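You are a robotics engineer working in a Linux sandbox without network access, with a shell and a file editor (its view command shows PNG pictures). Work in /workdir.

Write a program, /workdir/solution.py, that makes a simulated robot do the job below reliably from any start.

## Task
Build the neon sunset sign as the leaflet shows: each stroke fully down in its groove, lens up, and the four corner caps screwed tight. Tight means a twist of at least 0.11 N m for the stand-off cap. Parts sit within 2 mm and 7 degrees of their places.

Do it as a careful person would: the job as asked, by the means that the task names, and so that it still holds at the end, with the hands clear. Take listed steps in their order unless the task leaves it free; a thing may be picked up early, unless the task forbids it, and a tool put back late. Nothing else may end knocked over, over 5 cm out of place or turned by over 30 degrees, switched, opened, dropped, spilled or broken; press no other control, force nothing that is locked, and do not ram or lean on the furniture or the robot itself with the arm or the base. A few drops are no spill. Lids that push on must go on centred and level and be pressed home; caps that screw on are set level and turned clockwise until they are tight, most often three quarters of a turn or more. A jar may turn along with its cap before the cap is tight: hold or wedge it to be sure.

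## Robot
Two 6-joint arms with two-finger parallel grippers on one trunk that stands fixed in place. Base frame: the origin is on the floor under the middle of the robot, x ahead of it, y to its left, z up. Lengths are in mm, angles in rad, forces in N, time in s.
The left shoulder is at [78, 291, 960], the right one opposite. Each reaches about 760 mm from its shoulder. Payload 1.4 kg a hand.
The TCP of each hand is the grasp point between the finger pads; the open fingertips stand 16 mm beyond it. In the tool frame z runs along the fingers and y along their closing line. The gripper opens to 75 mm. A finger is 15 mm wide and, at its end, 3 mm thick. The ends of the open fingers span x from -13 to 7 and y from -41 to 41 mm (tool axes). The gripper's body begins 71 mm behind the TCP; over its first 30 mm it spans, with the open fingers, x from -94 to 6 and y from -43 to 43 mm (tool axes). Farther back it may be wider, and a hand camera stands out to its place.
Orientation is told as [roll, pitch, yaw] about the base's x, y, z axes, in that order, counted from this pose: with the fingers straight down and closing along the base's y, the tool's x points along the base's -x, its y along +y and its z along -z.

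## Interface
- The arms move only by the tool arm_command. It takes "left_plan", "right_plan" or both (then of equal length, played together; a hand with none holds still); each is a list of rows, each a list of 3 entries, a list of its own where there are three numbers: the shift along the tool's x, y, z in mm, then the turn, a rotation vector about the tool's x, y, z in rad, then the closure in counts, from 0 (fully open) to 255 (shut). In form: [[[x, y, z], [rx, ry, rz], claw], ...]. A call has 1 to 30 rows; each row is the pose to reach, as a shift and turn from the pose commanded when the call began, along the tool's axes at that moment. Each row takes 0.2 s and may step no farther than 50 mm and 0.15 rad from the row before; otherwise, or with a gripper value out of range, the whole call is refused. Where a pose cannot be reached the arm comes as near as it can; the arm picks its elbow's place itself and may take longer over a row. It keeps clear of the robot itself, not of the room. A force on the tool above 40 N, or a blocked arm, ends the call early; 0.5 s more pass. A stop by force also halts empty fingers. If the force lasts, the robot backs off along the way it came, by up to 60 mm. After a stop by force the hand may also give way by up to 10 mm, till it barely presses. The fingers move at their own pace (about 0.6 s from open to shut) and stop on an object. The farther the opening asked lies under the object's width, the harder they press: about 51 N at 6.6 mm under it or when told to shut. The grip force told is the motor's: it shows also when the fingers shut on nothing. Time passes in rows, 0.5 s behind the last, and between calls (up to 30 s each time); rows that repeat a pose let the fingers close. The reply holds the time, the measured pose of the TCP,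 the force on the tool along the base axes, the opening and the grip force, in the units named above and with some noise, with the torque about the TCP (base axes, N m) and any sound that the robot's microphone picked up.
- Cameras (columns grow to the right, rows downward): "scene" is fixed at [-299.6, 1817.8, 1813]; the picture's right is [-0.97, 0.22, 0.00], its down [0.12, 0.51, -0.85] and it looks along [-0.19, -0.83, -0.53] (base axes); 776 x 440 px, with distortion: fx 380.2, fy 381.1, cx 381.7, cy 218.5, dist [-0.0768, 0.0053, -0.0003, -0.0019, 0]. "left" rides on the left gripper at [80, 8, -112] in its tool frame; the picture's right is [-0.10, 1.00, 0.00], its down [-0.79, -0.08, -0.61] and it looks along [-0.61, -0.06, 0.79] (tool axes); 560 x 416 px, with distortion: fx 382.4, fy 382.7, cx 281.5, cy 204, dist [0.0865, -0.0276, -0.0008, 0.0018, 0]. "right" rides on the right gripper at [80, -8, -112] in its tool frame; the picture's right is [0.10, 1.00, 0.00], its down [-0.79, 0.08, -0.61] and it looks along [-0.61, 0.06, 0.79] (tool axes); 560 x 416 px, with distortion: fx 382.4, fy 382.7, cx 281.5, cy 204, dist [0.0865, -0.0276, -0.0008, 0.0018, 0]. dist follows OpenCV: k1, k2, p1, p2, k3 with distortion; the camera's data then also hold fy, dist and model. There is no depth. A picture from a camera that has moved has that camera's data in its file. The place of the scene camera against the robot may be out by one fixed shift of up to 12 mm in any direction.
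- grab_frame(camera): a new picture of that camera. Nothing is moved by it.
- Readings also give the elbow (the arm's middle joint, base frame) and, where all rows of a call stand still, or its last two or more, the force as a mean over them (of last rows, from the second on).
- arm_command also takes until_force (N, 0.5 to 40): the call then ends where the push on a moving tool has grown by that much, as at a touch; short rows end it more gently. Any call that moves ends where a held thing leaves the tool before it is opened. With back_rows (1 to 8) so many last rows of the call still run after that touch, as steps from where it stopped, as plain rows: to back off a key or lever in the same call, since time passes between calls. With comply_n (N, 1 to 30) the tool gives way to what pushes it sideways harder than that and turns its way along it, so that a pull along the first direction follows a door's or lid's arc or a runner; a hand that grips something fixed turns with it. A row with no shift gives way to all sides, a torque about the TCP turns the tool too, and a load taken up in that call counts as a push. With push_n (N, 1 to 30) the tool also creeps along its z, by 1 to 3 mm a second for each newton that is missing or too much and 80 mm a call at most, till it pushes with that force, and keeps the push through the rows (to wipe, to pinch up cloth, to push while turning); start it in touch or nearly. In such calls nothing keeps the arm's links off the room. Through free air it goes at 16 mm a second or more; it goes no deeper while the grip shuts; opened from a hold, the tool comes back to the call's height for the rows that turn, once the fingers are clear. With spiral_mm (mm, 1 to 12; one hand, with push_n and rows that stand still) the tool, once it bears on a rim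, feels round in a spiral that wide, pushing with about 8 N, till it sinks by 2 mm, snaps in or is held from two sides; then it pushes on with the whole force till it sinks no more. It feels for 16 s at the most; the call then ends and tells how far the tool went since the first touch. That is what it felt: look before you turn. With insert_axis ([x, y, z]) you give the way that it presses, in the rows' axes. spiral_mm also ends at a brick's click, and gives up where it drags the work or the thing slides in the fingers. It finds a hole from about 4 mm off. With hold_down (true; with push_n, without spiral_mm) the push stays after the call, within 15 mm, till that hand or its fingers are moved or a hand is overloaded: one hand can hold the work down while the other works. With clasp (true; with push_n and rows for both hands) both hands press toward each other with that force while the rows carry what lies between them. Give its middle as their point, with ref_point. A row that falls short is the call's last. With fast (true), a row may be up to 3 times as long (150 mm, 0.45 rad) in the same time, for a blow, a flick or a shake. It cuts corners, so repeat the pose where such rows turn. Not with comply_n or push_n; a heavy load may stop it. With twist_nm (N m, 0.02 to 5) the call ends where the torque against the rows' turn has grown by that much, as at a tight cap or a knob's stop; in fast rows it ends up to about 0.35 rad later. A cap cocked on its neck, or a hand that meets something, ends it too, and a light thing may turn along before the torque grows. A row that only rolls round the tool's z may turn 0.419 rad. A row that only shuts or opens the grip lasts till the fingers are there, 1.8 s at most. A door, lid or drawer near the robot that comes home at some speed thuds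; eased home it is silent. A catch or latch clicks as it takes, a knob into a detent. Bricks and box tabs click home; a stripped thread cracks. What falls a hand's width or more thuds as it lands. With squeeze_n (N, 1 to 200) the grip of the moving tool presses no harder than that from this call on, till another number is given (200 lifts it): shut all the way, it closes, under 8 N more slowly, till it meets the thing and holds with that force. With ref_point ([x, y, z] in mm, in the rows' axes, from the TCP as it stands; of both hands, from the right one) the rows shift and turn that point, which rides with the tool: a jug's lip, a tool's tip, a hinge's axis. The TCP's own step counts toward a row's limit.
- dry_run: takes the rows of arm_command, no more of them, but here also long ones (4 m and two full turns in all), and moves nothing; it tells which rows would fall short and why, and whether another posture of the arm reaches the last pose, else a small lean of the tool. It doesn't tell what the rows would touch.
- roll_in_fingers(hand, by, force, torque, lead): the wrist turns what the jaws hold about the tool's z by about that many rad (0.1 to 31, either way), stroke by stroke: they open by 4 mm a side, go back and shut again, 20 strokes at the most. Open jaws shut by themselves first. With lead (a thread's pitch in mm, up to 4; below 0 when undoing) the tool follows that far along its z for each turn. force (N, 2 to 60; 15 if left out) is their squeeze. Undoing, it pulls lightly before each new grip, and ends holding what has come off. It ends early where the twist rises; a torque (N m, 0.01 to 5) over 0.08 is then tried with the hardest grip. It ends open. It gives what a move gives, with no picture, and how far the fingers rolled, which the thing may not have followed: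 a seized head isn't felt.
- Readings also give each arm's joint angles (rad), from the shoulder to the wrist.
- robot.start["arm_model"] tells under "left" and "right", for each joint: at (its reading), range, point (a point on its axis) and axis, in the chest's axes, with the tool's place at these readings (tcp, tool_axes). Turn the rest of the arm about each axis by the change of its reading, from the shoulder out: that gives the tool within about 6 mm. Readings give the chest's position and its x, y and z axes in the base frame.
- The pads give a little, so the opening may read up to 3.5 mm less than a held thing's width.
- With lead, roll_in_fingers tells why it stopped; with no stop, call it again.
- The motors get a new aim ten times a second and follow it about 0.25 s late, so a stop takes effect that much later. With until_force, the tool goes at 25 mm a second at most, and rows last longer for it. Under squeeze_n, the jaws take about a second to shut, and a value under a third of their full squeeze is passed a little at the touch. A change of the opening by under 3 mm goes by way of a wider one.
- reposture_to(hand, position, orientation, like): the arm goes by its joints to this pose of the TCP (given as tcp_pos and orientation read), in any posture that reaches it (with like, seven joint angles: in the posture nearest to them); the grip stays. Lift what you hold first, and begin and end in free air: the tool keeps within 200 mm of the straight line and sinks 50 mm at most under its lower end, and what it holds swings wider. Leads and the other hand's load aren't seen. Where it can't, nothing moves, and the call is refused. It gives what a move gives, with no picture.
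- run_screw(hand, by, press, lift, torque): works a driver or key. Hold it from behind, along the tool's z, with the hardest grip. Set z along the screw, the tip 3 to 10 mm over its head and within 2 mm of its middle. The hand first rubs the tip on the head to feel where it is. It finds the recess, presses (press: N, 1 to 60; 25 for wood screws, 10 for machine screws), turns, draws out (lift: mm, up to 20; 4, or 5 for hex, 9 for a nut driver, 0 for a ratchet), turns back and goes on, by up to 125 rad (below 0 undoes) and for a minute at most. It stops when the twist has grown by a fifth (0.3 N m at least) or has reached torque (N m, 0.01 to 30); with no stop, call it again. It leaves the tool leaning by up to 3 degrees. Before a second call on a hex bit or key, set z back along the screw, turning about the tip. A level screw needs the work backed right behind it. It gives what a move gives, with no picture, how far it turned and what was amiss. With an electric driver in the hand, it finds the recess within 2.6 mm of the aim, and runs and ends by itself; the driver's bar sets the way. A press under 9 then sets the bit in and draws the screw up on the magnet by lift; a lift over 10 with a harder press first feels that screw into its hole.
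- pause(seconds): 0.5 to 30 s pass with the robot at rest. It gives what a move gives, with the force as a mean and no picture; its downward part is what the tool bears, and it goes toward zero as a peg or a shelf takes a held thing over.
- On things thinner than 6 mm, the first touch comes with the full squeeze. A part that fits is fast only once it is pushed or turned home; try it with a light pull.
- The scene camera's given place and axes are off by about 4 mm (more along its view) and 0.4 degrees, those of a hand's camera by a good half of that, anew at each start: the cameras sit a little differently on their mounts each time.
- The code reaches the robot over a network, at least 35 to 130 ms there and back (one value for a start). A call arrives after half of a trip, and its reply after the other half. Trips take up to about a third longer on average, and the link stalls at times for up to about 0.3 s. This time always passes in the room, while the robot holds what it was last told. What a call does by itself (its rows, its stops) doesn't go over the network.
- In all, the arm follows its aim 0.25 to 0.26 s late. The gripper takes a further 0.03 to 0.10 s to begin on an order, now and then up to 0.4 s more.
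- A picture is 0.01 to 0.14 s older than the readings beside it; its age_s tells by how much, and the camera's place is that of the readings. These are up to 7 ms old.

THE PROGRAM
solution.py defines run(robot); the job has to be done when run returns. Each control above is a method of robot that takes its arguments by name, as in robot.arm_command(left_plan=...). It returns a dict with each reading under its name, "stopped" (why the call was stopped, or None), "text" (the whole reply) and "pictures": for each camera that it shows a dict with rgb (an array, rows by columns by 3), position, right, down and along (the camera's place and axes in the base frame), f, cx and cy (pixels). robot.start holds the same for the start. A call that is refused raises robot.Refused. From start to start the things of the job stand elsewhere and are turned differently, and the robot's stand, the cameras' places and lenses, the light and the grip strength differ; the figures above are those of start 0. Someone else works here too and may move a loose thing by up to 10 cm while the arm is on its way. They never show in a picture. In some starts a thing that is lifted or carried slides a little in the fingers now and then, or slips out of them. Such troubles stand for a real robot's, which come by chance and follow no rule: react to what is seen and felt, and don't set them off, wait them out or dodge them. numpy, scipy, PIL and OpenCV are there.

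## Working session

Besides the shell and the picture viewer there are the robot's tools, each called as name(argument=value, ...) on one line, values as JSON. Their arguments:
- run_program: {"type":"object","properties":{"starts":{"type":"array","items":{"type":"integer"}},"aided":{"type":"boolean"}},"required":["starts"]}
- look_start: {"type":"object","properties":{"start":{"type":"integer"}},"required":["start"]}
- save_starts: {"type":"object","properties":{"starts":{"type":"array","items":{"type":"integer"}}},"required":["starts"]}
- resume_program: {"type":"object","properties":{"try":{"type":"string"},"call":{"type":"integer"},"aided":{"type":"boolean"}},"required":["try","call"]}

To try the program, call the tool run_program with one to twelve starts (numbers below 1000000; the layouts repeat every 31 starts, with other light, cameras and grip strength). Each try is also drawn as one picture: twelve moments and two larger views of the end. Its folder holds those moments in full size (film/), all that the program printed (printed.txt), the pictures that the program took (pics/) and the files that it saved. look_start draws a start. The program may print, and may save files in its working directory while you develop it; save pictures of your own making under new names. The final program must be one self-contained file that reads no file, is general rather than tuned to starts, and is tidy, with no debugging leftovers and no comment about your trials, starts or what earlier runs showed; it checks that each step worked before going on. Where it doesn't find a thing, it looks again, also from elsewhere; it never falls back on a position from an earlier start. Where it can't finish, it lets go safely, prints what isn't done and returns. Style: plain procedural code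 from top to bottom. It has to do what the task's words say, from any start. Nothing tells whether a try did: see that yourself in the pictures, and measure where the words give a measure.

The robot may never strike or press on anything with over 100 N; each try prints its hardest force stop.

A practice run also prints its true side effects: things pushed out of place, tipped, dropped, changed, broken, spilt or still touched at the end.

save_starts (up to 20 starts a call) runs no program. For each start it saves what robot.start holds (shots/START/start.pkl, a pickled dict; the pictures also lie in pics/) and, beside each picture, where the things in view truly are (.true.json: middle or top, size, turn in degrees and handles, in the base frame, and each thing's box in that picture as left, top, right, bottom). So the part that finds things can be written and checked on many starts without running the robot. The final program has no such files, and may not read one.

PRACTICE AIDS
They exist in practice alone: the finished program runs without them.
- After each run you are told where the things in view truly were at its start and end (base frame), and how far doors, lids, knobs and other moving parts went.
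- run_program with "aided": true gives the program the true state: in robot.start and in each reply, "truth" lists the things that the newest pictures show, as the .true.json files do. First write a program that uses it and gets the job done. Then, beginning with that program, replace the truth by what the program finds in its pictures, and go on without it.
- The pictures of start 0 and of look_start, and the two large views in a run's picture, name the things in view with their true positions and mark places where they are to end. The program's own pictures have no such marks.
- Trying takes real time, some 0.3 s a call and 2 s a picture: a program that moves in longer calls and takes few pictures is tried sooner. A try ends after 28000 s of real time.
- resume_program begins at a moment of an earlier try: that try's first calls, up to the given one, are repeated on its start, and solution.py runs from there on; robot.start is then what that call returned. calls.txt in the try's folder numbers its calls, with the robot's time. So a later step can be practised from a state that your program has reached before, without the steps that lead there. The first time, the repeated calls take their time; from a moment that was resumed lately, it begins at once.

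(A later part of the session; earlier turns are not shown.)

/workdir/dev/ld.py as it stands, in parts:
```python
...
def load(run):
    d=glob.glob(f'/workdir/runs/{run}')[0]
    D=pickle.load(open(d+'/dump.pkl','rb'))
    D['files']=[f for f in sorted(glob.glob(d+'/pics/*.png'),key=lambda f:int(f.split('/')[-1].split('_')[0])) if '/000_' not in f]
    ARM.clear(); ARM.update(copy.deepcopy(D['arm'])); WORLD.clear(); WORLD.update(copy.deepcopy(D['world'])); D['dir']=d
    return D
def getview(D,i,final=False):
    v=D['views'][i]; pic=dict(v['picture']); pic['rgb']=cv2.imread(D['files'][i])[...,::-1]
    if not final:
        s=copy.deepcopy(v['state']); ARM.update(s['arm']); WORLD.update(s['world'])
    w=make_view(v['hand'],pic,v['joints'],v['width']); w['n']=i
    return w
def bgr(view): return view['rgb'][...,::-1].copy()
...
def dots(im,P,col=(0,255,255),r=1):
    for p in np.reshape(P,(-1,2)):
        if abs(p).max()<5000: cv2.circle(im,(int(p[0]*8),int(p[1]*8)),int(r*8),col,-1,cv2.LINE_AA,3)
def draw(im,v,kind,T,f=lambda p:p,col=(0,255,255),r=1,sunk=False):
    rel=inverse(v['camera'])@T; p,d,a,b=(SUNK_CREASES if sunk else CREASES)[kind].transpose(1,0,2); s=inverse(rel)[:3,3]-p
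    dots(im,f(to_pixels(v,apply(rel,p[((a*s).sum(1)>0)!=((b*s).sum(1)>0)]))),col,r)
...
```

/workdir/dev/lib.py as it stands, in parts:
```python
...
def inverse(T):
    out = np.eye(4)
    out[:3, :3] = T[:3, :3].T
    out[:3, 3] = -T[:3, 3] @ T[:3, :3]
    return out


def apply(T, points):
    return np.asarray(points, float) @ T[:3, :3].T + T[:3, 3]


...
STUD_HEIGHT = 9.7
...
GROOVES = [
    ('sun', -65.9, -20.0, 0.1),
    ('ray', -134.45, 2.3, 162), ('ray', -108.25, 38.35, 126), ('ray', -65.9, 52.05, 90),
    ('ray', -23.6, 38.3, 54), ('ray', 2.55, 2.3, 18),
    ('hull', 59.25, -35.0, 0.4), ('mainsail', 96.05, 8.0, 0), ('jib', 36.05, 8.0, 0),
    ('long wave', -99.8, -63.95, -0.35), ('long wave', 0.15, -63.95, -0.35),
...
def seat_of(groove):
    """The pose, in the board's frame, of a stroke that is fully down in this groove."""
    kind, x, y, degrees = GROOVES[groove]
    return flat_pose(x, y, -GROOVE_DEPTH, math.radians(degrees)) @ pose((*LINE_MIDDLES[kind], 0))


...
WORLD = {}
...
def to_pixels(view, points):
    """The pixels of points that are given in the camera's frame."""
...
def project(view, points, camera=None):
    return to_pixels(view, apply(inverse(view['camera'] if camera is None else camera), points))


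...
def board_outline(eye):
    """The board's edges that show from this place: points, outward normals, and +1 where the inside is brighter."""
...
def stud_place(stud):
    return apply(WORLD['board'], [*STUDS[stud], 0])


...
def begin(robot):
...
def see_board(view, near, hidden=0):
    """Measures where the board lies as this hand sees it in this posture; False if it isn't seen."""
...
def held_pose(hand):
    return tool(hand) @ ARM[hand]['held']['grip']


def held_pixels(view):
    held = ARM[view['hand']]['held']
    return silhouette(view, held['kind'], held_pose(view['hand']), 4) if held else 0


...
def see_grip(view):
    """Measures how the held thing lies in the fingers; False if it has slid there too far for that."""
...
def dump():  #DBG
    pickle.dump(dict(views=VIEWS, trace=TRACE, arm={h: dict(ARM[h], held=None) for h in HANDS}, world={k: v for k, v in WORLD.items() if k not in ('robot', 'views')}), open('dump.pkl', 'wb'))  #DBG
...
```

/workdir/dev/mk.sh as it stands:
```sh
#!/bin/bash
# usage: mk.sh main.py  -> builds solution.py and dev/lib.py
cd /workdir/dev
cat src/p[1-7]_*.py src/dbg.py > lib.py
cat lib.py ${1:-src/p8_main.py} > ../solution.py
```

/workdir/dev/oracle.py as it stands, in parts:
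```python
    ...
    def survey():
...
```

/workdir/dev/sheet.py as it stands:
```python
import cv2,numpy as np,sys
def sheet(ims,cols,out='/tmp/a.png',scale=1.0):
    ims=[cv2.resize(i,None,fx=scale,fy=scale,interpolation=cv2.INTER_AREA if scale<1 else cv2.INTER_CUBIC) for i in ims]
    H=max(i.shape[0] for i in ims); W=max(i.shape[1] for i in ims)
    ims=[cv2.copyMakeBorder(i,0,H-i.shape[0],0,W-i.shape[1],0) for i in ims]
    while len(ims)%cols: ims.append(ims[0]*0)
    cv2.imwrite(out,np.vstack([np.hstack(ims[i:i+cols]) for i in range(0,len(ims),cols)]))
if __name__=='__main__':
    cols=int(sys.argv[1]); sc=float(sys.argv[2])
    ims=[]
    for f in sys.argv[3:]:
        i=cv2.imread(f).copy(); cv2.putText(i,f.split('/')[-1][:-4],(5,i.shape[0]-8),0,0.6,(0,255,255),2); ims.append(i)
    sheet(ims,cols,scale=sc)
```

```bash
cd /workdir/dev; cat > t.py <<'E'
from ld import *
import sys
ims=[]
for run,i,stud in (('020_start8',187,3),('020_start8',193,3),('020_start23',167,3),('020_start19',192,0)):
    D=load(run); v=getview(D,i); h=v['hand']
    see_grip(v); see_board(v,stud_place(stud),held_pixels(v))
    im=cv2.resize(bgr(v),None,fx=1.3,fy=1.3,interpolation=cv2.INTER_CUBIC); im=(255*(im/255.)**0.7).astype(np.uint8); f=lambda p:(p+0.5)*1.3-0.5
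    rel=inverse(v['camera'])@WORLD['board']
    p,_,_=board_outline(inverse(rel)[:3,3]); dots(im,f(to_pixels(v,apply(rel,p))),(0,255,0))
    dots(im,f(project(v,stud_place(stud)+np.array([[0,0,0],[0,0,STUD_HEIGHT]]))),(0,0,255),2)
    draw(im,v,'cap',held_pose(h),f)
    for g in WORLD['filled']: draw(im,v,GROOVES[g][0],WORLD['board']@seat_of(g),f,(255,0,255),0.6,True)
    ims.append(im[:430])
sheet(ims,2,scale=1)
E
python t.py
```

```text
  grip ([0.4, 0.0, 0.0], 0.23, 1.21) ([1.3, 0.0, 0.1], 0.87, 0.45)
  shown 0.82 0.6 
  board [2.2, 0.93, -1.19] [-0.12, 0.13, -0.1] 62 0.6
  grip ([0.3, -0.0, 0.0], 0.71, 0.7) ([0.6, -0.0, 0.1], 0.79, 0.59)
  shown 0.77 0.6 
  board [0.17, 0.08, -1.53] [-0.17, 0.13, 0.16] 65 0.71
  grip ([0.4, 0.0, 0.0], 0.61, 0.72) ([0.8, 0.1, 0.1], 0.85, 0.47)
  shown 0.81 0.66 
  board [-0.63, 4.96, -0.82] [-0.09, 0.05, 0.34] 43 0.67
  grip None ([2.1, 0.0, 0.1], 0.8, 0.53)
  shown 0.71 0.5 
  board [1.08, 0.0, -0.55] [0.02, 0.12, 0.12] 64 0.78
```

View /tmp/a.png

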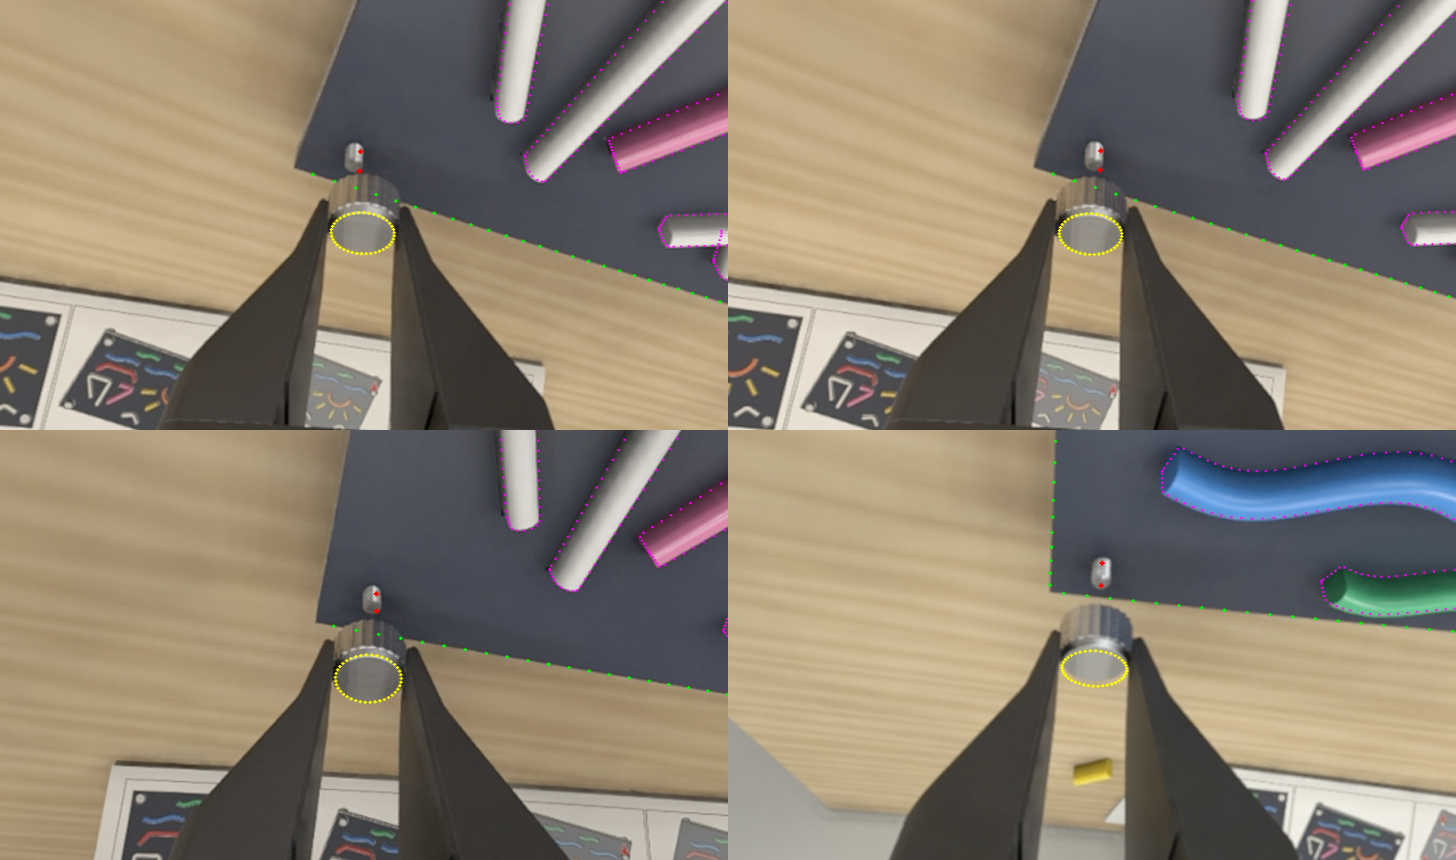

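```bash
cd /workdir/dev; ls ../runs | tail -32 | tr '\n' ' '; cat oracle.py; cat > s_main.py <<'E'

def run(robot):
    begin(robot)
    try:
        survey()
    finally:
        dump()
E
./mk.sh s_main.py
```

```text
013_start24 013_start25 013_start3 014_start0 014_start24 014_start25 014_start9 015_start0 015_start24 015_start25 015_start9 016_start0 016_start2 016_start4 016_start5 016_start6 016_start7 017_start0 017_start2 017_start4 018_start12 018_start17 018_start23 018_start28 019_start11 019_start15 019_start19 019_start5 020_start17 020_start19 020_start23 020_start8 # whole-job dry run: kinematic robot, oracle vision; catches slips in the code and dead ends in the planning
import sys,time,os,types,math,pickle,numpy as np
src=open('/workdir/dev/lib.py').read()+open('/workdir/dev/src/p8_main.py').read()
def make(s,verbose):
    M=types.ModuleType('m'); exec(compile(src,'/workdir/dev/full.py','exec'),M.__dict__); g=M.__dict__
    import ld
    W,A=M.WORLD,M.ARM; out=[]
    def log(*a):
        line=' '.join(str(np.round(x,1).tolist() if isinstance(x,(np.ndarray,float,np.floating)) else x) for x in a)
        if verbose and not line.startswith(' '): print('[%.0f]'%W.get('time',0),line,flush=True)
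        out.append(line)
    g['log']=log; g['trace']=lambda *a:None; g['keep_view']=lambda *a:None; g['dump']=lambda:None
    class Fake:
        class Refused(Exception): pass
        def __init__(r):
            r.start=pickle.load(open(f'/workdir/shots/{s}/start.pkl','rb')); r.r=dict(r.start); r.T={}; r.shut={h:0 for h in M.HANDS}
            for h in M.HANDS:
                T=M.pose(r.r[h+'_tcp_pos']); T[:3,:3]=M.Rotation.from_euler('xyz',r.r[h+'_orientation']).as_matrix()@M.FINGERS_DOWN; r.T[h]=T
        def arm_command(r,**k):
            for h in M.HANDS:
                if h+'_plan' in k:
                    p=k[h+'_plan']; prev=np.eye(4); f=3 if k.get('fast') else 1
                    for row in p:
                        T=M.pose(row[0],row[1]); d=M.inverse(prev)@T; assert M.norm(d[:3,3])<=50*f and M.norm(M.turn_of(d))<=.15*f; prev=T
                    r.T[h]=r.T[h]@T; r.r[h+'_tcp_pos']=r.T[h][:3,3].tolist(); r.r[h+'_orientation']=M.Rotation.from_matrix(r.T[h][:3,:3]@M.FINGERS_DOWN).as_euler('xyz').tolist()
                    r.r[h+'_width']=max(75*(1-p[-1][2]/255),r.shut[h])
            r.r['t']+=.2*len(p)+.6; r.r['text']=''; r.r['stopped']=None; return r.r
        def grab_frame(r,camera): r.r['t']+=.3; return {'pictures':{camera:r.start['pictures'][camera]}}
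    R=Fake()
    def survey():
        T=ld.truth(s); b=[t for t in T if 'board' in t['name']][0]
        W['board']=M.flat_pose(*b['centre'][:2],770,math.radians(b['yaw']))
        W['things']=[M.new_thing(ld.KN[t['name']],M.flat_pose(*t['centre'][:2],740,math.radians(t['yaw']))) for t in T if t['name'] in ld.KN]
        fx=M.PLATE.copy()
        for t in T:
            if t['name'] not in ld.KN and 'board' not in t['name']:
                m=np.zeros(M.MAP_SHAPE,np.uint8); P=M.flat_pose(*t['centre'][:2],0,math.radians(t['yaw']))
                M.fill_hull(m,M.cells_of(M.apply(P,np.c_[np.sign(M.STUDS)*np.array(t['size'][:2])/2,np.zeros(4)])))
                if t['name']=='leaflet':
                    behind=M.MAP_CELL*(np.arange(M.MAP_SHAPE[1])-m.argmax(1)[:,None]); fx=np.maximum(fx,m*(740+np.minimum(20+2*behind,265)))
                else: fx=np.maximum(fx,m*t['foot_top_z'][1])
        W['fixtures']=np.float32(fx)
        front=min([t['pose'][0,3] for t in W['things']]+[b['centre'][0]-120])-35
        W['table']=np.uint8((M.MAP_POINTS[...,0]>max(front,195))&(M.MAP_POINTS[...,0]<front+700)&(abs(M.MAP_POINTS[...,1])<600)); W['unseen']=0*W['table']
        log('N',len(W['things'])); return True
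    g['survey']=survey; g['refit']=lambda *a,**k:True; g['see_board']=lambda *a,**k:True; g['locate_board']=lambda *a,**k:True
    g['see_grip']=lambda view,*a:None
    g['seat_offset']=lambda *a:0.5; g['overlap']=lambda *a:(1,1); g['cap_height']=lambda *a:0.0
    def wrapf(name,before=None,after=None):
        f=g[name]
        def w(*a,**k):
            if before: before(*a,**k)
            x=f(*a,**k); return after(x,*a,**k) if after else x
        g[name]=w
    def shut(h,w): R.shut[h]=w
    wrapf('pick',lambda p:shut(p['hand'],M.GRASPS[p['thing']['kind']]['width'][p['grasp']]-1))
    wrapf('let_go',None,lambda x,h,room:shut(h,0))
    wrapf('pull_board',lambda goal:[shut(h,5) for h in M.HANDS],lambda x,goal:([shut(h,0) for h in M.HANDS],x)[1])
    wrapf('press_in',None,lambda x,*a:True); wrapf('press_on',None,lambda x,*a:True)
    def tighten(h,stud):
        way=M.turning_way(h,stud,M.height_maps()); log('TURNING',h,way and np.degrees([way['tilt'],way['sweep']])); return True
    g['tighten']=tighten
    def search(kind,near):
        log('SEARCH',kind,near)
        if W.get('raked') is not None and W['raked']['kind']==kind: W['things'].append(W.pop('raked')); return True
        return False
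    g['search']=search
    wrapf('rake',lambda t:W.update(raked=t))
    return M,R,out
if __name__=='__main__':
    open('/workdir/dev/full.py','w').write(src)
    for s in [int(a) for a in sys.argv[1:] if a!='-v']:
        t0=time.time(); M,R,out=make(s,'-v' in sys.argv); M.print=lambda *a:out.append('END '+str(a)); M.run(R)
        c=lambda k:sum(l.startswith(k) for l in out)
        print(s,out[0],'picks',c('closed'),'down',c('DOWN'),'away',c('AWAY'),'pull',c('PULL'),'rake',c('RAKE'),[l for l in out if l.startswith('FAILED')],'tilts',[int(l.split("'tilt', ")[1].split(',')[0]) for l in out if l.startswith('PLAN') and 'tilt' in l and l.endswith("'')")],[l[8:] for l in out if l.startswith('ARRANGE')],'sim %.0f cpu %.0f'%(R.r['t'],time.time()-t0),flush=True)
```

run_program(starts=[1,3,9,10,13,14,16,18,20,21,22,24], aided=true)

```text
start 1: the program ran to its end; ended at 96 s after 64 calls; force stops 0; side effects: none; picture: runs/021_start1/film.png
truly, at the start (base frame, mm): grooved backboard middle [481.0, 70.0, 760.0], turned -90.0 degrees; neon sun middle [645.0, 194.0, 748.0], turned 91.0 degrees; neon ray middle [603.0, 408.0, 748.0], turned 77.0 degrees; neon ray middle [517.0, 304.0, 748.0], turned 47.0 degrees; neon ray middle [562.0, -309.0, 748.0], turned 49.0 degrees; neon ray middle [604.0, -334.0, 748.0], turned -75.0 degrees; neon hull middle [603.0, -185.0, 748.0], turned 86.0 degrees; neon mainsail middle [746.0, 395.0, 748.0], turned -76.0 degrees; neon jib middle [433.0, -254.0, 748.0], turned 80.0 degrees; long neon wave middle [340.0, 332.0, 748.0], turned -147.0 degrees; long neon wave middle [304.0, -406.0, 748.0], turned -173.0 degrees; long neon wave middle [376.0, 500.0, 748.0], turned 168.0 degrees; short neon wave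 middle [283.0, -164.0, 748.0], turned -78.0 degrees; short neon wave middle [315.0, 224.0, 748.0], turned 43.0 degrees; neon gull middle [530.0, -144.0, 748.0], turned 174.0 degrees; neon gull middle [499.0, 469.0, 748.0], turned 170.0 degrees
truly, at the end (base frame, mm): grooved backboard middle [481.0, 70.0, 760.0], turned -90.0 degrees; neon sun middle [645.0, 194.0, 748.0], turned 91.0 degrees; neon ray middle [603.0, 408.0, 748.0], turned 77.0 degrees; neon ray middle [517.0, 304.0, 748.0], turned 47.0 degrees; neon ray middle [519.0, -203.0, 748.0], turned -15.0 degrees; neon ray middle [562.0, -309.0, 748.0], turned 49.0 degrees; neon ray middle [604.0, -334.0, 748.0], turned -75.0 degrees; neon hull middle [603.0, -185.0, 748.0], turned 86.0 degrees; neon mainsail middle [746.0, 395.0, 748.0], turned -76.0 degrees; neon jib middle [433.0, -254.0, 748.0], turned 80.0 degrees; long neon wave middle [340.0, 332.0, 748.0], turned -147.0 degrees; long neon wave middle [304.0, -406.0, 748.0], turned -173.0 degrees; long neon wave middle [376.0, 500.0, 748.0], turned 168.0 degrees; short neon wave middle [315.0, 224.0, 748.0], turned 43.0 degrees; neon gull middle [530.0, -144.0, 748.0], turned 174.0 degrees; neon gull middle [499.0, 469.0, 748.0], turned 170.0 degrees

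start 3: the program ran to its end; ended at 94 s after 64 calls; force stops 0; side effects: none; picture: runs/021_start3/film.png
truly, at the start (base frame, mm): grooved backboard middle [480.0, -60.0, 760.0], turned -90.0 degrees; neon sun middle [536.0, 348.0, 748.0], turned -64.0 degrees; neon ray middle [416.0, 265.0, 748.0], turned -117.0 degrees; neon ray middle [437.0, 215.0, 748.0], turned -128.0 degrees; neon ray middle [621.0, -264.0, 748.0], turned -121.0 degrees; neon ray middle [437.0, -445.0, 748.0], turned 25.0 degrees; neon hull middle [686.0, -393.0, 748.0], turned 57.0 degrees; neon mainsail middle [593.0, 229.0, 748.0], turned 13.0 degrees; neon jib middle [575.0, -380.0, 748.0], turned -105.0 degrees; long neon wave middle [336.0, 269.0, 748.0], turned -149.0 degrees; long neon wave middle [422.0, -314.0, 748.0], turned -2.0 degrees; long neon wave middle [295.0, 181.0, 748.0], turned -108.0 degrees; short neon wave middle [430.0, -269.0, 748.0], turned 179.0 degrees; neon gull middle [345.0, -446.0, 748.0], turned -128.0 degrees; neon gull middle [658.0, 103.0, 748.0], turned -57.0 degrees; stand-off cap middle [286.0, -106.0, 747.0], turned 171.0 degrees
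truly, at the end (base frame, mm): grooved backboard middle [480.0, -60.0, 760.0], turned -90.0 degrees; neon ray middle [621.0, -264.0, 748.0], turned -121.0 degrees; neon ray middle [437.0, -445.0, 748.0], turned 25.0 degrees; neon hull middle [686.0, -393.0, 748.0], turned 57.0 degrees; neon mainsail middle [593.0, 229.0, 748.0], turned 13.0 degrees; neon jib middle [575.0, -380.0, 748.0], turned -105.0 degrees; long neon wave middle [336.0, 269.0, 748.0], turned -149.0 degrees; long neon wave middle [422.0, -314.0, 748.0], turned -2.0 degrees; long neon wave middle [295.0, 181.0, 748.0], turned -108.0 degrees; short neon wave middle [430.0, -269.0, 748.0], turned 179.0 degrees; neon gull middle [345.0, -446.0, 748.0], turned -128.0 degrees; neon gull middle [658.0, 103.0, 748.0], turned -57.0 degrees; stand-off cap middle [336.0, -267.0, 747.0], turned 52.0 degrees; stand-off cap middle [328.0, -207.0, 747.0], turned -61.0 degrees; folded teal t-shirt middle [472.0, 597.0, 771.0], turned -89.0 degrees; folded teal t-shirt middle [464.0, 589.0, 750.0], turned -91.0 degrees

start 9: the program ran to its end; ended at 94 s after 64 calls; force stops 0; side effects: none; picture: runs/021_start9/film.png
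truly, at the start (base frame, mm): grooved backboard middle [473.0, 42.0, 760.0], turned -83.0 degrees; neon sun middle [425.0, 482.0, 748.0], turned 171.0 degrees; neon ray middle [449.0, 316.0, 748.0], turned 142.0 degrees; neon ray middle [561.0, 253.0, 748.0], turned -6.0 degrees; neon ray middle [415.0, -242.0, 748.0], turned 138.0 degrees; neon hull middle [499.0, -289.0, 748.0], turned 54.0 degrees; neon mainsail middle [513.0, 341.0, 748.0], turned 4.0 degrees; neon jib middle [361.0, -307.0, 748.0], turned -82.0 degrees; long neon wave middle [302.0, 311.0, 748.0], turned -127.0 degrees; long neon wave middle [633.0, -262.0, 748.0], turned -162.0 degrees; long neon wave middle [621.0, 395.0, 748.0], turned 99.0 degrees; neon gull middle [293.0, 381.0, 748.0], turned 0.0 degrees; stand-off cap middle [396.0, 264.0, 747.0], turned -118.0 degrees; stand-off cap middle [295.0, 57.0, 747.0], turned 72.0 degrees; stand-off cap middle [303.0, 153.0, 747.0], turned -104.0 degrees; stand-off cap middle [505.0, -378.0, 747.0], turned 129.0 degrees
truly, at the end (base frame, mm): grooved backboard middle [473.0, 42.0, 760.0], turned -83.0 degrees; neon sun middle [425.0, 482.0, 748.0], turned 171.0 degrees; neon ray middle [249.0, -368.0, 748.0], turned -152.0 degrees; neon ray middle [415.0, -242.0, 748.0], turned 138.0 degrees; neon hull middle [499.0, -289.0, 748.0], turned 54.0 degrees; neon mainsail middle [513.0, 341.0, 748.0], turned 4.0 degrees; neon jib middle [361.0, -307.0, 748.0], turned -82.0 degrees; long neon wave middle [302.0, 311.0, 748.0], turned -127.0 degrees; long neon wave middle [633.0, -262.0, 748.0], turned -162.0 degrees; long neon wave middle [621.0, 395.0, 748.0], turned 99.0 degrees; short neon wave middle [282.0, -199.0, 748.0], turned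 127.0 degrees; neon gull middle [383.0, -381.0, 748.0], turned -150.0 degrees; neon gull middle [293.0, 381.0, 748.0], turned 0.0 degrees; stand-off cap middle [505.0, -378.0, 747.0], turned 129.0 degrees; folded teal t-shirt middle [422.0, 697.0, 771.0], turned -89.0 degrees; folded teal t-shirt middle [414.0, 689.0, 750.0], turned -91.0 degrees

start 10: the program ran to its end; ended at 93 s after 64 calls; force stops 0; side effects: none; picture: runs/021_start10/film.png
truly, at the start (base frame, mm): grooved backboard middle [492.0, -21.0, 760.0], turned -85.0 degrees; neon sun middle [436.0, 254.0, 748.0], turned -87.0 degrees; neon ray middle [419.0, 329.0, 748.0], turned 18.0 degrees; neon ray middle [526.0, 327.0, 748.0], turned -45.0 degrees; neon ray middle [422.0, -381.0, 748.0], turned -155.0 degrees; neon ray middle [372.0, -233.0, 748.0], turned 83.0 degrees; neon hull middle [595.0, -387.0, 748.0], turned 128.0 degrees; neon mainsail middle [590.0, 235.0, 748.0], turned 5.0 degrees; neon jib middle [543.0, -266.0, 748.0], turned 76.0 degrees; long neon wave middle [303.0, 428.0, 748.0], turned -5.0 degrees; long neon wave middle [393.0, -432.0, 748.0], turned 21.0 degrees; long neon wave middle [666.0, 369.0, 748.0], turned 3.0 degrees; short neon wave middle [327.0, -286.0, 748.0], turned -116.0 degrees; short neon wave middle [364.0, 203.0, 748.0], turned -159.0 degrees; neon gull middle [428.0, -251.0, 748.0], turned -105.0 degrees; neon gull middle [458.0, 404.0, 748.0], turned -153.0 degrees
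truly, at the end (base frame, mm): grooved backboard middle [492.0, -21.0, 760.0], turned -85.0 degrees; neon sun middle [436.0, 254.0, 748.0], turned -87.0 degrees; neon ray middle [419.0, 329.0, 748.0], turned 18.0 degrees; neon ray middle [422.0, -381.0, 748.0], turned -155.0 degrees; neon ray middle [372.0, -233.0, 748.0], turned 83.0 degrees; neon ray middle [617.0, -236.0, 748.0], turned 176.0 degrees; neon hull middle [595.0, -387.0, 748.0], turned 128.0 degrees; neon mainsail middle [590.0, 235.0, 748.0], turned 5.0 degrees; neon jib middle [543.0, -266.0, 748.0], turned 76.0 degrees; long neon wave middle [303.0, 428.0, 748.0], turned -5.0 degrees; long neon wave middle [393.0, -432.0, 748.0], turned 21.0 degrees; long neon wave middle [666.0, 369.0, 748.0], turned 3.0 degrees; short neon wave middle [327.0, -286.0, 748.0], turned -116.0 degrees; short neon wave middle [364.0, 203.0, 748.0], turned -159.0 degrees; neon gull middle [428.0, -251.0, 748.0], turned -105.0 degrees; neon gull middle [458.0, 404.0, 748.0], turned -153.0 degrees

start 13: the program ran to its end; ended at 98 s after 64 calls; force stops 0; side effects: none; picture: runs/021_start13/film.png
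truly, at the start (base frame, mm): grooved backboard middle [404.0, -128.0, 760.0], turned -86.0 degrees; neon sun middle [489.0, 142.0, 748.0], turned -172.0 degrees; neon ray middle [607.0, 79.0, 748.0], turned -125.0 degrees; neon ray middle [398.0, -427.0, 748.0], turned 47.0 degrees; neon ray middle [599.0, -259.0, 748.0], turned -73.0 degrees; neon hull middle [723.0, -414.0, 748.0], turned -160.0 degrees; neon mainsail middle [582.0, 229.0, 748.0], turned -95.0 degrees; neon jib middle [353.0, -357.0, 748.0], turned -3.0 degrees; long neon wave middle [297.0, 335.0, 748.0], turned 109.0 degrees; long neon wave middle [297.0, -485.0, 748.0], turned -69.0 degrees; long neon wave middle [476.0, 255.0, 748.0], turned -75.0 degrees; short neon wave middle [592.0, -484.0, 748.0], turned -26.0 degrees; short neon wave middle [290.0, 99.0, 748.0], turned -89.0 degrees; neon gull middle [613.0, -363.0, 748.0], turned 69.0 degrees; neon gull middle [620.0, 135.0, 748.0], turned 87.0 degrees; stand-off cap middle [394.0, 316.0, 747.0], turned -99.0 degrees
truly, at the end (base frame, mm): grooved backboard middle [404.0, -128.0, 760.0], turned -86.0 degrees; neon sun middle [489.0, 142.0, 748.0], turned -172.0 degrees; neon ray middle [235.0, -431.0, 748.0], turned 46.0 degrees; neon ray middle [398.0, -427.0, 748.0], turned 47.0 degrees; neon ray middle [599.0, -259.0, 748.0], turned -73.0 degrees; neon hull middle [723.0, -414.0, 748.0], turned -160.0 degrees; neon mainsail middle [582.0, 229.0, 748.0], turned -95.0 degrees; neon jib middle [353.0, -357.0, 748.0], turned -3.0 degrees; long neon wave middle [297.0, 335.0, 748.0], turned 109.0 degrees; long neon wave middle [297.0, -485.0, 748.0], turned -69.0 degrees; short neon wave middle [592.0, -484.0, 748.0], turned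 -26.0 degrees; short neon wave middle [290.0, 99.0, 748.0], turned -89.0 degrees; neon gull middle [613.0, -363.0, 748.0], turned 69.0 degrees; stand-off cap middle [217.0, -262.0, 747.0], turned 133.0 degrees; folded teal t-shirt middle [422.0, 547.0, 771.0], turned -89.0 degrees; folded teal t-shirt middle [414.0, 539.0, 750.0], turned -91.0 degrees

start 14: the program ran to its end; ended at 99 s after 64 calls; force stops 0; side effects: none; picture: runs/021_start14/film.png
truly, at the start (base frame, mm): grooved backboard middle [369.0, 93.0, 760.0], turned -90.0 degrees; neon sun middle [404.0, 554.0, 748.0], turned -11.0 degrees; neon ray middle [372.0, 381.0, 748.0], turned -117.0 degrees; neon ray middle [421.0, -155.0, 748.0], turned 146.0 degrees; neon ray middle [311.0, -131.0, 748.0], turned 29.0 degrees; neon hull middle [471.0, -296.0, 748.0], turned -82.0 degrees; neon mainsail middle [671.0, 378.0, 748.0], turned -118.0 degrees; long neon wave middle [242.0, 408.0, 748.0], turned -12.0 degrees; long neon wave middle [538.0, 138.0, 748.0], turned -71.0 degrees; short neon wave middle [430.0, 375.0, 748.0], turned -172.0 degrees; neon gull middle [299.0, 349.0, 748.0], turned 4.0 degrees; stand-off cap middle [380.0, -197.0, 747.0], turned 172.0 degrees; leaflet middle [697.0, 22.0, 873.0], turned -92.0 degrees
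truly, at the end (base frame, mm): grooved backboard middle [369.0, 93.0, 760.0], turned -90.0 degrees; neon sun middle [404.0, 554.0, 748.0], turned -11.0 degrees; neon ray middle [372.0, 381.0, 748.0], turned -117.0 degrees; neon ray middle [421.0, -155.0, 748.0], turned 146.0 degrees; neon ray middle [311.0, -131.0, 748.0], turned 29.0 degrees; neon hull middle [471.0, -296.0, 748.0], turned -82.0 degrees; neon mainsail middle [671.0, 378.0, 748.0], turned -118.0 degrees; long neon wave middle [242.0, 408.0, 748.0], turned -12.0 degrees; long neon wave middle [285.0, -279.0, 748.0], turned -49.0 degrees; long neon wave middle [538.0, 138.0, 748.0], turned -71.0 degrees; short neon wave middle [430.0, 375.0, 748.0], turned -172.0 degrees; neon gull middle [507.0, -151.0, 748.0], turned -121.0 degrees; neon gull middle [299.0, 349.0, 748.0], turned 4.0 degrees; stand-off cap middle [380.0, -197.0, 747.0], turned 172.0 degrees; folded teal t-shirt middle [372.0, 747.0, 771.0], turned -89.0 degrees; folded teal t-shirt middle [364.0, 739.0, 750.0], turned -91.0 degrees

start 16: the program ran to its end; ended at 92 s after 64 calls; force stops 0; side effects: none; picture: runs/021_start16/film.png
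truly, at the start (base frame, mm): grooved backboard middle [530.0, -110.0, 760.0], turned -90.0 degrees; neon sun middle [607.0, 281.0, 748.0], turned 120.0 degrees; neon ray middle [348.0, 157.0, 748.0], turned 149.0 degrees; neon ray middle [384.0, -342.0, 748.0], turned 100.0 degrees; neon ray middle [674.0, -477.0, 748.0], turned 104.0 degrees; neon hull middle [681.0, -353.0, 748.0], turned 76.0 degrees; neon mainsail middle [698.0, 189.0, 748.0], turned 175.0 degrees; neon jib middle [593.0, -348.0, 748.0], turned 82.0 degrees; long neon wave middle [331.0, 273.0, 748.0], turned 97.0 degrees; long neon wave middle [515.0, -446.0, 748.0], turned 144.0 degrees; long neon wave middle [476.0, 226.0, 748.0], turned 109.0 degrees; short neon wave middle [334.0, -511.0, 748.0], turned 45.0 degrees; short neon wave middle [353.0, 12.0, 748.0], turned 92.0 degrees; neon gull middle [360.0, -115.0, 748.0], turned -4.0 degrees; neon gull middle [406.0, 220.0, 748.0], turned 58.0 degrees; stand-off cap middle [397.0, 157.0, 747.0], turned 75.0 degrees
truly, at the end (base frame, mm): grooved backboard middle [530.0, -110.0, 760.0], turned -90.0 degrees; neon sun middle [607.0, 281.0, 748.0], turned 120.0 degrees; neon ray middle [696.0, -75.0, 748.0], turned 136.0 degrees; neon ray middle [384.0, -342.0, 748.0], turned 100.0 degrees; neon ray middle [699.0, -189.0, 748.0], turned -18.0 degrees; neon hull middle [681.0, -353.0, 748.0], turned 76.0 degrees; neon mainsail middle [698.0, 189.0, 748.0], turned 175.0 degrees; neon jib middle [593.0, -348.0, 748.0], turned 82.0 degrees; long neon wave middle [331.0, 273.0, 748.0], turned 97.0 degrees; long neon wave middle [515.0, -446.0, 748.0], turned 144.0 degrees; long neon wave middle [476.0, 226.0, 748.0], turned 109.0 degrees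; short neon wave middle [334.0, -511.0, 748.0], turned 45.0 degrees; neon gull middle [360.0, -115.0, 748.0], turned -4.0 degrees; neon gull middle [406.0, 220.0, 748.0], turned 58.0 degrees; stand-off cap middle [356.0, -244.0, 747.0], turned 63.0 degrees; folded teal t-shirt middle [522.0, 547.0, 771.0], turned -89.0 degrees

start 18: the program ran to its end; ended at 98 s after 64 calls; force stops 0; side effects: none; picture: runs/021_start18/film.png
truly, at the start (base frame, mm): grooved backboard middle [424.0, -62.0, 760.0], turned -89.0 degrees; neon sun middle [411.0, 398.0, 748.0], turned -128.0 degrees; neon ray middle [323.0, 303.0, 748.0], turned -6.0 degrees; neon ray middle [315.0, 256.0, 748.0], turned 69.0 degrees; neon ray middle [423.0, -315.0, 748.0], turned -40.0 degrees; neon ray middle [267.0, -464.0, 748.0], turned -61.0 degrees; neon ray middle [427.0, -267.0, 748.0], turned 71.0 degrees; neon hull middle [498.0, -446.0, 748.0], turned -10.0 degrees; neon mainsail middle [555.0, 200.0, 748.0], turned -157.0 degrees; neon jib middle [351.0, -312.0, 748.0], turned 90.0 degrees; long neon wave middle [507.0, 312.0, 748.0], turned -130.0 degrees; long neon wave middle [273.0, -354.0, 748.0], turned 106.0 degrees; long neon wave middle [437.0, 170.0, 748.0], turned -28.0 degrees; short neon wave middle [364.0, -448.0, 748.0], turned -67.0 degrees; neon gull middle [599.0, -274.0, 748.0], turned 36.0 degrees; stand-off cap middle [239.0, -227.0, 747.0], turned 169.0 degrees
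truly, at the end (base frame, mm): grooved backboard middle [424.0, -62.0, 760.0], turned -89.0 degrees; neon sun middle [411.0, 398.0, 748.0], turned -128.0 degrees; neon ray middle [323.0, 303.0, 748.0], turned -6.0 degrees; neon ray middle [423.0, -315.0, 748.0], turned -40.0 degrees; neon ray middle [267.0, -464.0, 748.0], turned -61.0 degrees; neon ray middle [427.0, -267.0, 748.0], turned 71.0 degrees; neon hull middle [498.0, -446.0, 748.0], turned -10.0 degrees; neon mainsail middle [555.0, 200.0, 748.0], turned -157.0 degrees; neon jib middle [351.0, -312.0, 748.0], turned 90.0 degrees; long neon wave middle [507.0, 312.0, 748.0], turned -130.0 degrees; long neon wave middle [273.0, -354.0, 748.0], turned 106.0 degrees; long neon wave middle [437.0, 170.0, 748.0], turned -28.0 degrees; short neon wave middle [364.0, -448.0, 748.0], turned -67.0 degrees; neon gull middle [599.0, -274.0, 748.0], turned 36.0 degrees; stand-off cap middle [239.0, -227.0, 747.0], turned 169.0 degrees; stand-off cap middle [322.0, -360.0, 747.0], turned 1.0 degrees

start 20: the program ran to its end; ended at 94 s after 64 calls; force stops 0; side effects: none; picture: runs/021_start20/film.png
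truly, at the start (base frame, mm): grooved backboard middle [530.0, -60.0, 760.0], turned -90.0 degrees; neon sun middle [487.0, 177.0, 748.0], turned -161.0 degrees; neon ray middle [431.0, 255.0, 748.0], turned 47.0 degrees; neon ray middle [715.0, 266.0, 748.0], turned -39.0 degrees; neon ray middle [357.0, -184.0, 748.0], turned 145.0 degrees; neon ray middle [366.0, -380.0, 748.0], turned 104.0 degrees; neon hull middle [505.0, -274.0, 748.0], turned -170.0 degrees; neon mainsail middle [724.0, 188.0, 748.0], turned -78.0 degrees; neon jib middle [644.0, -461.0, 748.0], turned 53.0 degrees; long neon wave middle [346.0, 316.0, 748.0], turned 102.0 degrees; long neon wave middle [710.0, -72.0, 748.0], turned 75.0 degrees; long neon wave middle [527.0, 306.0, 748.0], turned 131.0 degrees; short neon wave middle [432.0, -366.0, 748.0], turned 135.0 degrees; short neon wave middle [394.0, 178.0, 748.0], turned 131.0 degrees; neon gull middle [363.0, -44.0, 748.0], turned 92.0 degrees; neon gull middle [637.0, 359.0, 748.0], turned 92.0 degrees
truly, at the end (base frame, mm): grooved backboard middle [530.0, -60.0, 760.0], turned -90.0 degrees; neon sun middle [487.0, 177.0, 748.0], turned -161.0 degrees; neon ray middle [431.0, 255.0, 748.0], turned 47.0 degrees; neon ray middle [715.0, 266.0, 748.0], turned -39.0 degrees; neon ray middle [573.0, -377.0, 748.0], turned -7.0 degrees; neon ray middle [357.0, -184.0, 748.0], turned 145.0 degrees; neon ray middle [366.0, -380.0, 748.0], turned 104.0 degrees; neon hull middle [505.0, -274.0, 748.0], turned -170.0 degrees; neon mainsail middle [724.0, 188.0, 748.0], turned -78.0 degrees; neon jib middle [644.0, -461.0, 748.0], turned 53.0 degrees; long neon wave middle [346.0, 316.0, 748.0], turned 102.0 degrees; long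 neon wave middle [710.0, -72.0, 748.0], turned 75.0 degrees; long neon wave middle [527.0, 306.0, 748.0], turned 131.0 degrees; short neon wave middle [432.0, -366.0, 748.0], turned 135.0 degrees; short neon wave middle [394.0, 178.0, 748.0], turned 131.0 degrees; neon gull middle [363.0, -44.0, 748.0], turned 92.0 degrees

start 21: the program ran to its end; ended at 93 s after 64 calls; force stops 0; side effects: none; picture: runs/021_start21/film.png
truly, at the start (base frame, mm): grooved backboard middle [498.0, 59.0, 760.0], turned -91.0 degrees; neon sun middle [315.0, 413.0, 748.0], turned 61.0 degrees; neon ray middle [302.0, 82.0, 748.0], turned 47.0 degrees; neon ray middle [322.0, 144.0, 748.0], turned 0.0 degrees; neon ray middle [304.0, -360.0, 748.0], turned -137.0 degrees; neon ray middle [421.0, -164.0, 748.0], turned 171.0 degrees; neon hull middle [650.0, -340.0, 748.0], turned 79.0 degrees; neon mainsail middle [562.0, 320.0, 748.0], turned 6.0 degrees; neon jib middle [709.0, -249.0, 748.0], turned -90.0 degrees; long neon wave middle [378.0, 311.0, 748.0], turned -64.0 degrees; long neon wave middle [599.0, -154.0, 748.0], turned 169.0 degrees; long neon wave middle [737.0, 413.0, 748.0], turned -3.0 degrees; short neon wave middle [557.0, -320.0, 748.0], turned 72.0 degrees; short neon wave middle [575.0, 430.0, 748.0], turned -170.0 degrees; neon gull middle [325.0, 510.0, 748.0], turned -48.0 degrees; stand-off cap middle [448.0, 375.0, 747.0], turned -126.0 degrees
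truly, at the end (base frame, mm): grooved backboard middle [498.0, 59.0, 760.0], turned -91.0 degrees; neon sun middle [315.0, 413.0, 748.0], turned 61.0 degrees; neon ray middle [304.0, -360.0, 748.0], turned -137.0 degrees; neon ray middle [421.0, -164.0, 748.0], turned 171.0 degrees; neon hull middle [650.0, -340.0, 748.0], turned 79.0 degrees; neon mainsail middle [562.0, 320.0, 748.0], turned 6.0 degrees; neon jib middle [709.0, -249.0, 748.0], turned -90.0 degrees; long neon wave middle [378.0, 311.0, 748.0], turned -64.0 degrees; long neon wave middle [599.0, -154.0, 748.0], turned 169.0 degrees; long neon wave middle [737.0, 413.0, 748.0], turned -3.0 degrees; short neon wave middle [557.0, -320.0, 748.0], turned 72.0 degrees; short neon wave middle [575.0, 430.0, 748.0], turned -170.0 degrees; neon gull middle [325.0, 510.0, 748.0], turned -48.0 degrees; stand-off cap middle [439.0, -372.0, 747.0], turned 97.0 degrees; stand-off cap middle [351.0, -183.0, 747.0], turned -24.0 degrees; folded teal t-shirt middle [472.0, 697.0, 771.0], turned -89.0 degrees

start 22: the program ran to its end; ended at 96 s after 64 calls; force stops 0; side effects: none; picture: runs/021_start22/film.png
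truly, at the start (base frame, mm): grooved backboard middle [464.0, 0.0, 760.0], turned -84.0 degrees; neon sun middle [517.0, 374.0, 748.0], turned -97.0 degrees; neon ray middle [342.0, 220.0, 748.0], turned -178.0 degrees; neon ray middle [641.0, 232.0, 748.0], turned 0.0 degrees; neon ray middle [239.0, -78.0, 748.0], turned -53.0 degrees; neon ray middle [299.0, -228.0, 748.0], turned 46.0 degrees; neon ray middle [281.0, -309.0, 748.0], turned -96.0 degrees; neon hull middle [687.0, -366.0, 748.0], turned -28.0 degrees; neon mainsail middle [488.0, 266.0, 748.0], turned 14.0 degrees; long neon wave middle [354.0, 302.0, 748.0], turned -6.0 degrees; long neon wave middle [575.0, -309.0, 748.0], turned 49.0 degrees; long neon wave middle [602.0, 429.0, 748.0], turned 35.0 degrees; short neon wave middle [377.0, -322.0, 748.0], turned -12.0 degrees; neon gull middle [481.0, -343.0, 748.0], turned 58.0 degrees; neon gull middle [436.0, 407.0, 748.0], turned -36.0 degrees; stand-off cap middle [296.0, 241.0, 747.0], turned 179.0 degrees
truly, at the end (base frame, mm): grooved backboard middle [464.0, 0.0, 760.0], turned -84.0 degrees; neon sun middle [517.0, 374.0, 748.0], turned -97.0 degrees; neon ray middle [299.0, -228.0, 748.0], turned 46.0 degrees; neon ray middle [281.0, -309.0, 748.0], turned -96.0 degrees; neon hull middle [687.0, -366.0, 748.0], turned -28.0 degrees; neon mainsail middle [488.0, 266.0, 748.0], turned 14.0 degrees; neon jib middle [267.0, -386.0, 748.0], turned -111.0 degrees; long neon wave middle [354.0, 302.0, 748.0], turned -6.0 degrees; long neon wave middle [575.0, -309.0, 748.0], turned 49.0 degrees; long neon wave middle [602.0, 429.0, 748.0], turned 35.0 degrees; short neon wave middle [377.0, -322.0, 748.0], turned -12.0 degrees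; neon gull middle [481.0, -343.0, 748.0], turned 58.0 degrees; neon gull middle [436.0, 407.0, 748.0], turned -36.0 degrees; stand-off cap middle [342.0, -246.0, 747.0], turned -9.0 degrees; stand-off cap middle [460.0, -226.0, 747.0], turned -141.0 degrees; folded teal t-shirt middle [422.0, 647.0, 771.0], turned -89.0 degrees

start 24: the program ran to its end; ended at 93 s after 64 calls; force stops 0; side effects: none; picture: runs/021_start24/film.png
truly, at the start (base frame, mm): grooved backboard middle [480.0, -110.0, 760.0], turned -90.0 degrees; neon sun middle [622.0, 368.0, 748.0], turned 16.0 degrees; neon ray middle [436.0, 98.0, 748.0], turned 94.0 degrees; neon ray middle [389.0, 193.0, 748.0], turned -62.0 degrees; neon ray middle [420.0, -398.0, 748.0], turned -127.0 degrees; neon ray middle [678.0, -230.0, 748.0], turned -71.0 degrees; neon ray middle [520.0, -320.0, 748.0], turned 60.0 degrees; neon hull middle [734.0, -465.0, 748.0], turned 175.0 degrees; neon mainsail middle [628.0, 130.0, 748.0], turned 121.0 degrees; neon jib middle [422.0, -471.0, 748.0], turned -152.0 degrees; long neon wave middle [549.0, 254.0, 748.0], turned -85.0 degrees; long neon wave middle [668.0, -377.0, 748.0], turned -106.0 degrees; long neon wave middle [482.0, 169.0, 748.0], turned -20.0 degrees; short neon wave middle [324.0, -466.0, 748.0], turned 75.0 degrees; short neon wave middle [298.0, 219.0, 748.0], turned -118.0 degrees; neon gull middle [299.0, -69.0, 748.0], turned 41.0 degrees
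truly, at the end (base frame, mm): grooved backboard middle [480.0, -110.0, 760.0], turned -90.0 degrees; neon ray middle [420.0, -398.0, 748.0], turned -127.0 degrees; neon ray middle [678.0, -230.0, 748.0], turned -71.0 degrees; neon ray middle [520.0, -320.0, 748.0], turned 60.0 degrees; neon hull middle [734.0, -465.0, 748.0], turned 175.0 degrees; neon mainsail middle [628.0, 130.0, 748.0], turned 121.0 degrees; neon jib middle [422.0, -471.0, 748.0], turned -152.0 degrees; long neon wave middle [668.0, -377.0, 748.0], turned -106.0 degrees; short neon wave middle [324.0, -466.0, 748.0], turned 75.0 degrees; neon gull middle [299.0, -69.0, 748.0], turned 41.0 degrees; stand-off cap middle [650.0, -35.0, 747.0], turned 80.0 degrees; stand-off cap middle [434.0, -313.0, 747.0], turned 119.0 degrees; stand-off cap middle [300.0, -303.0, 747.0], turned 88.0 degrees; folded teal t-shirt middle [472.0, 547.0, 771.0], turned -89.0 degrees; folded teal t-shirt middle [464.0, 539.0, 750.0], turned -91.0 degrees
```

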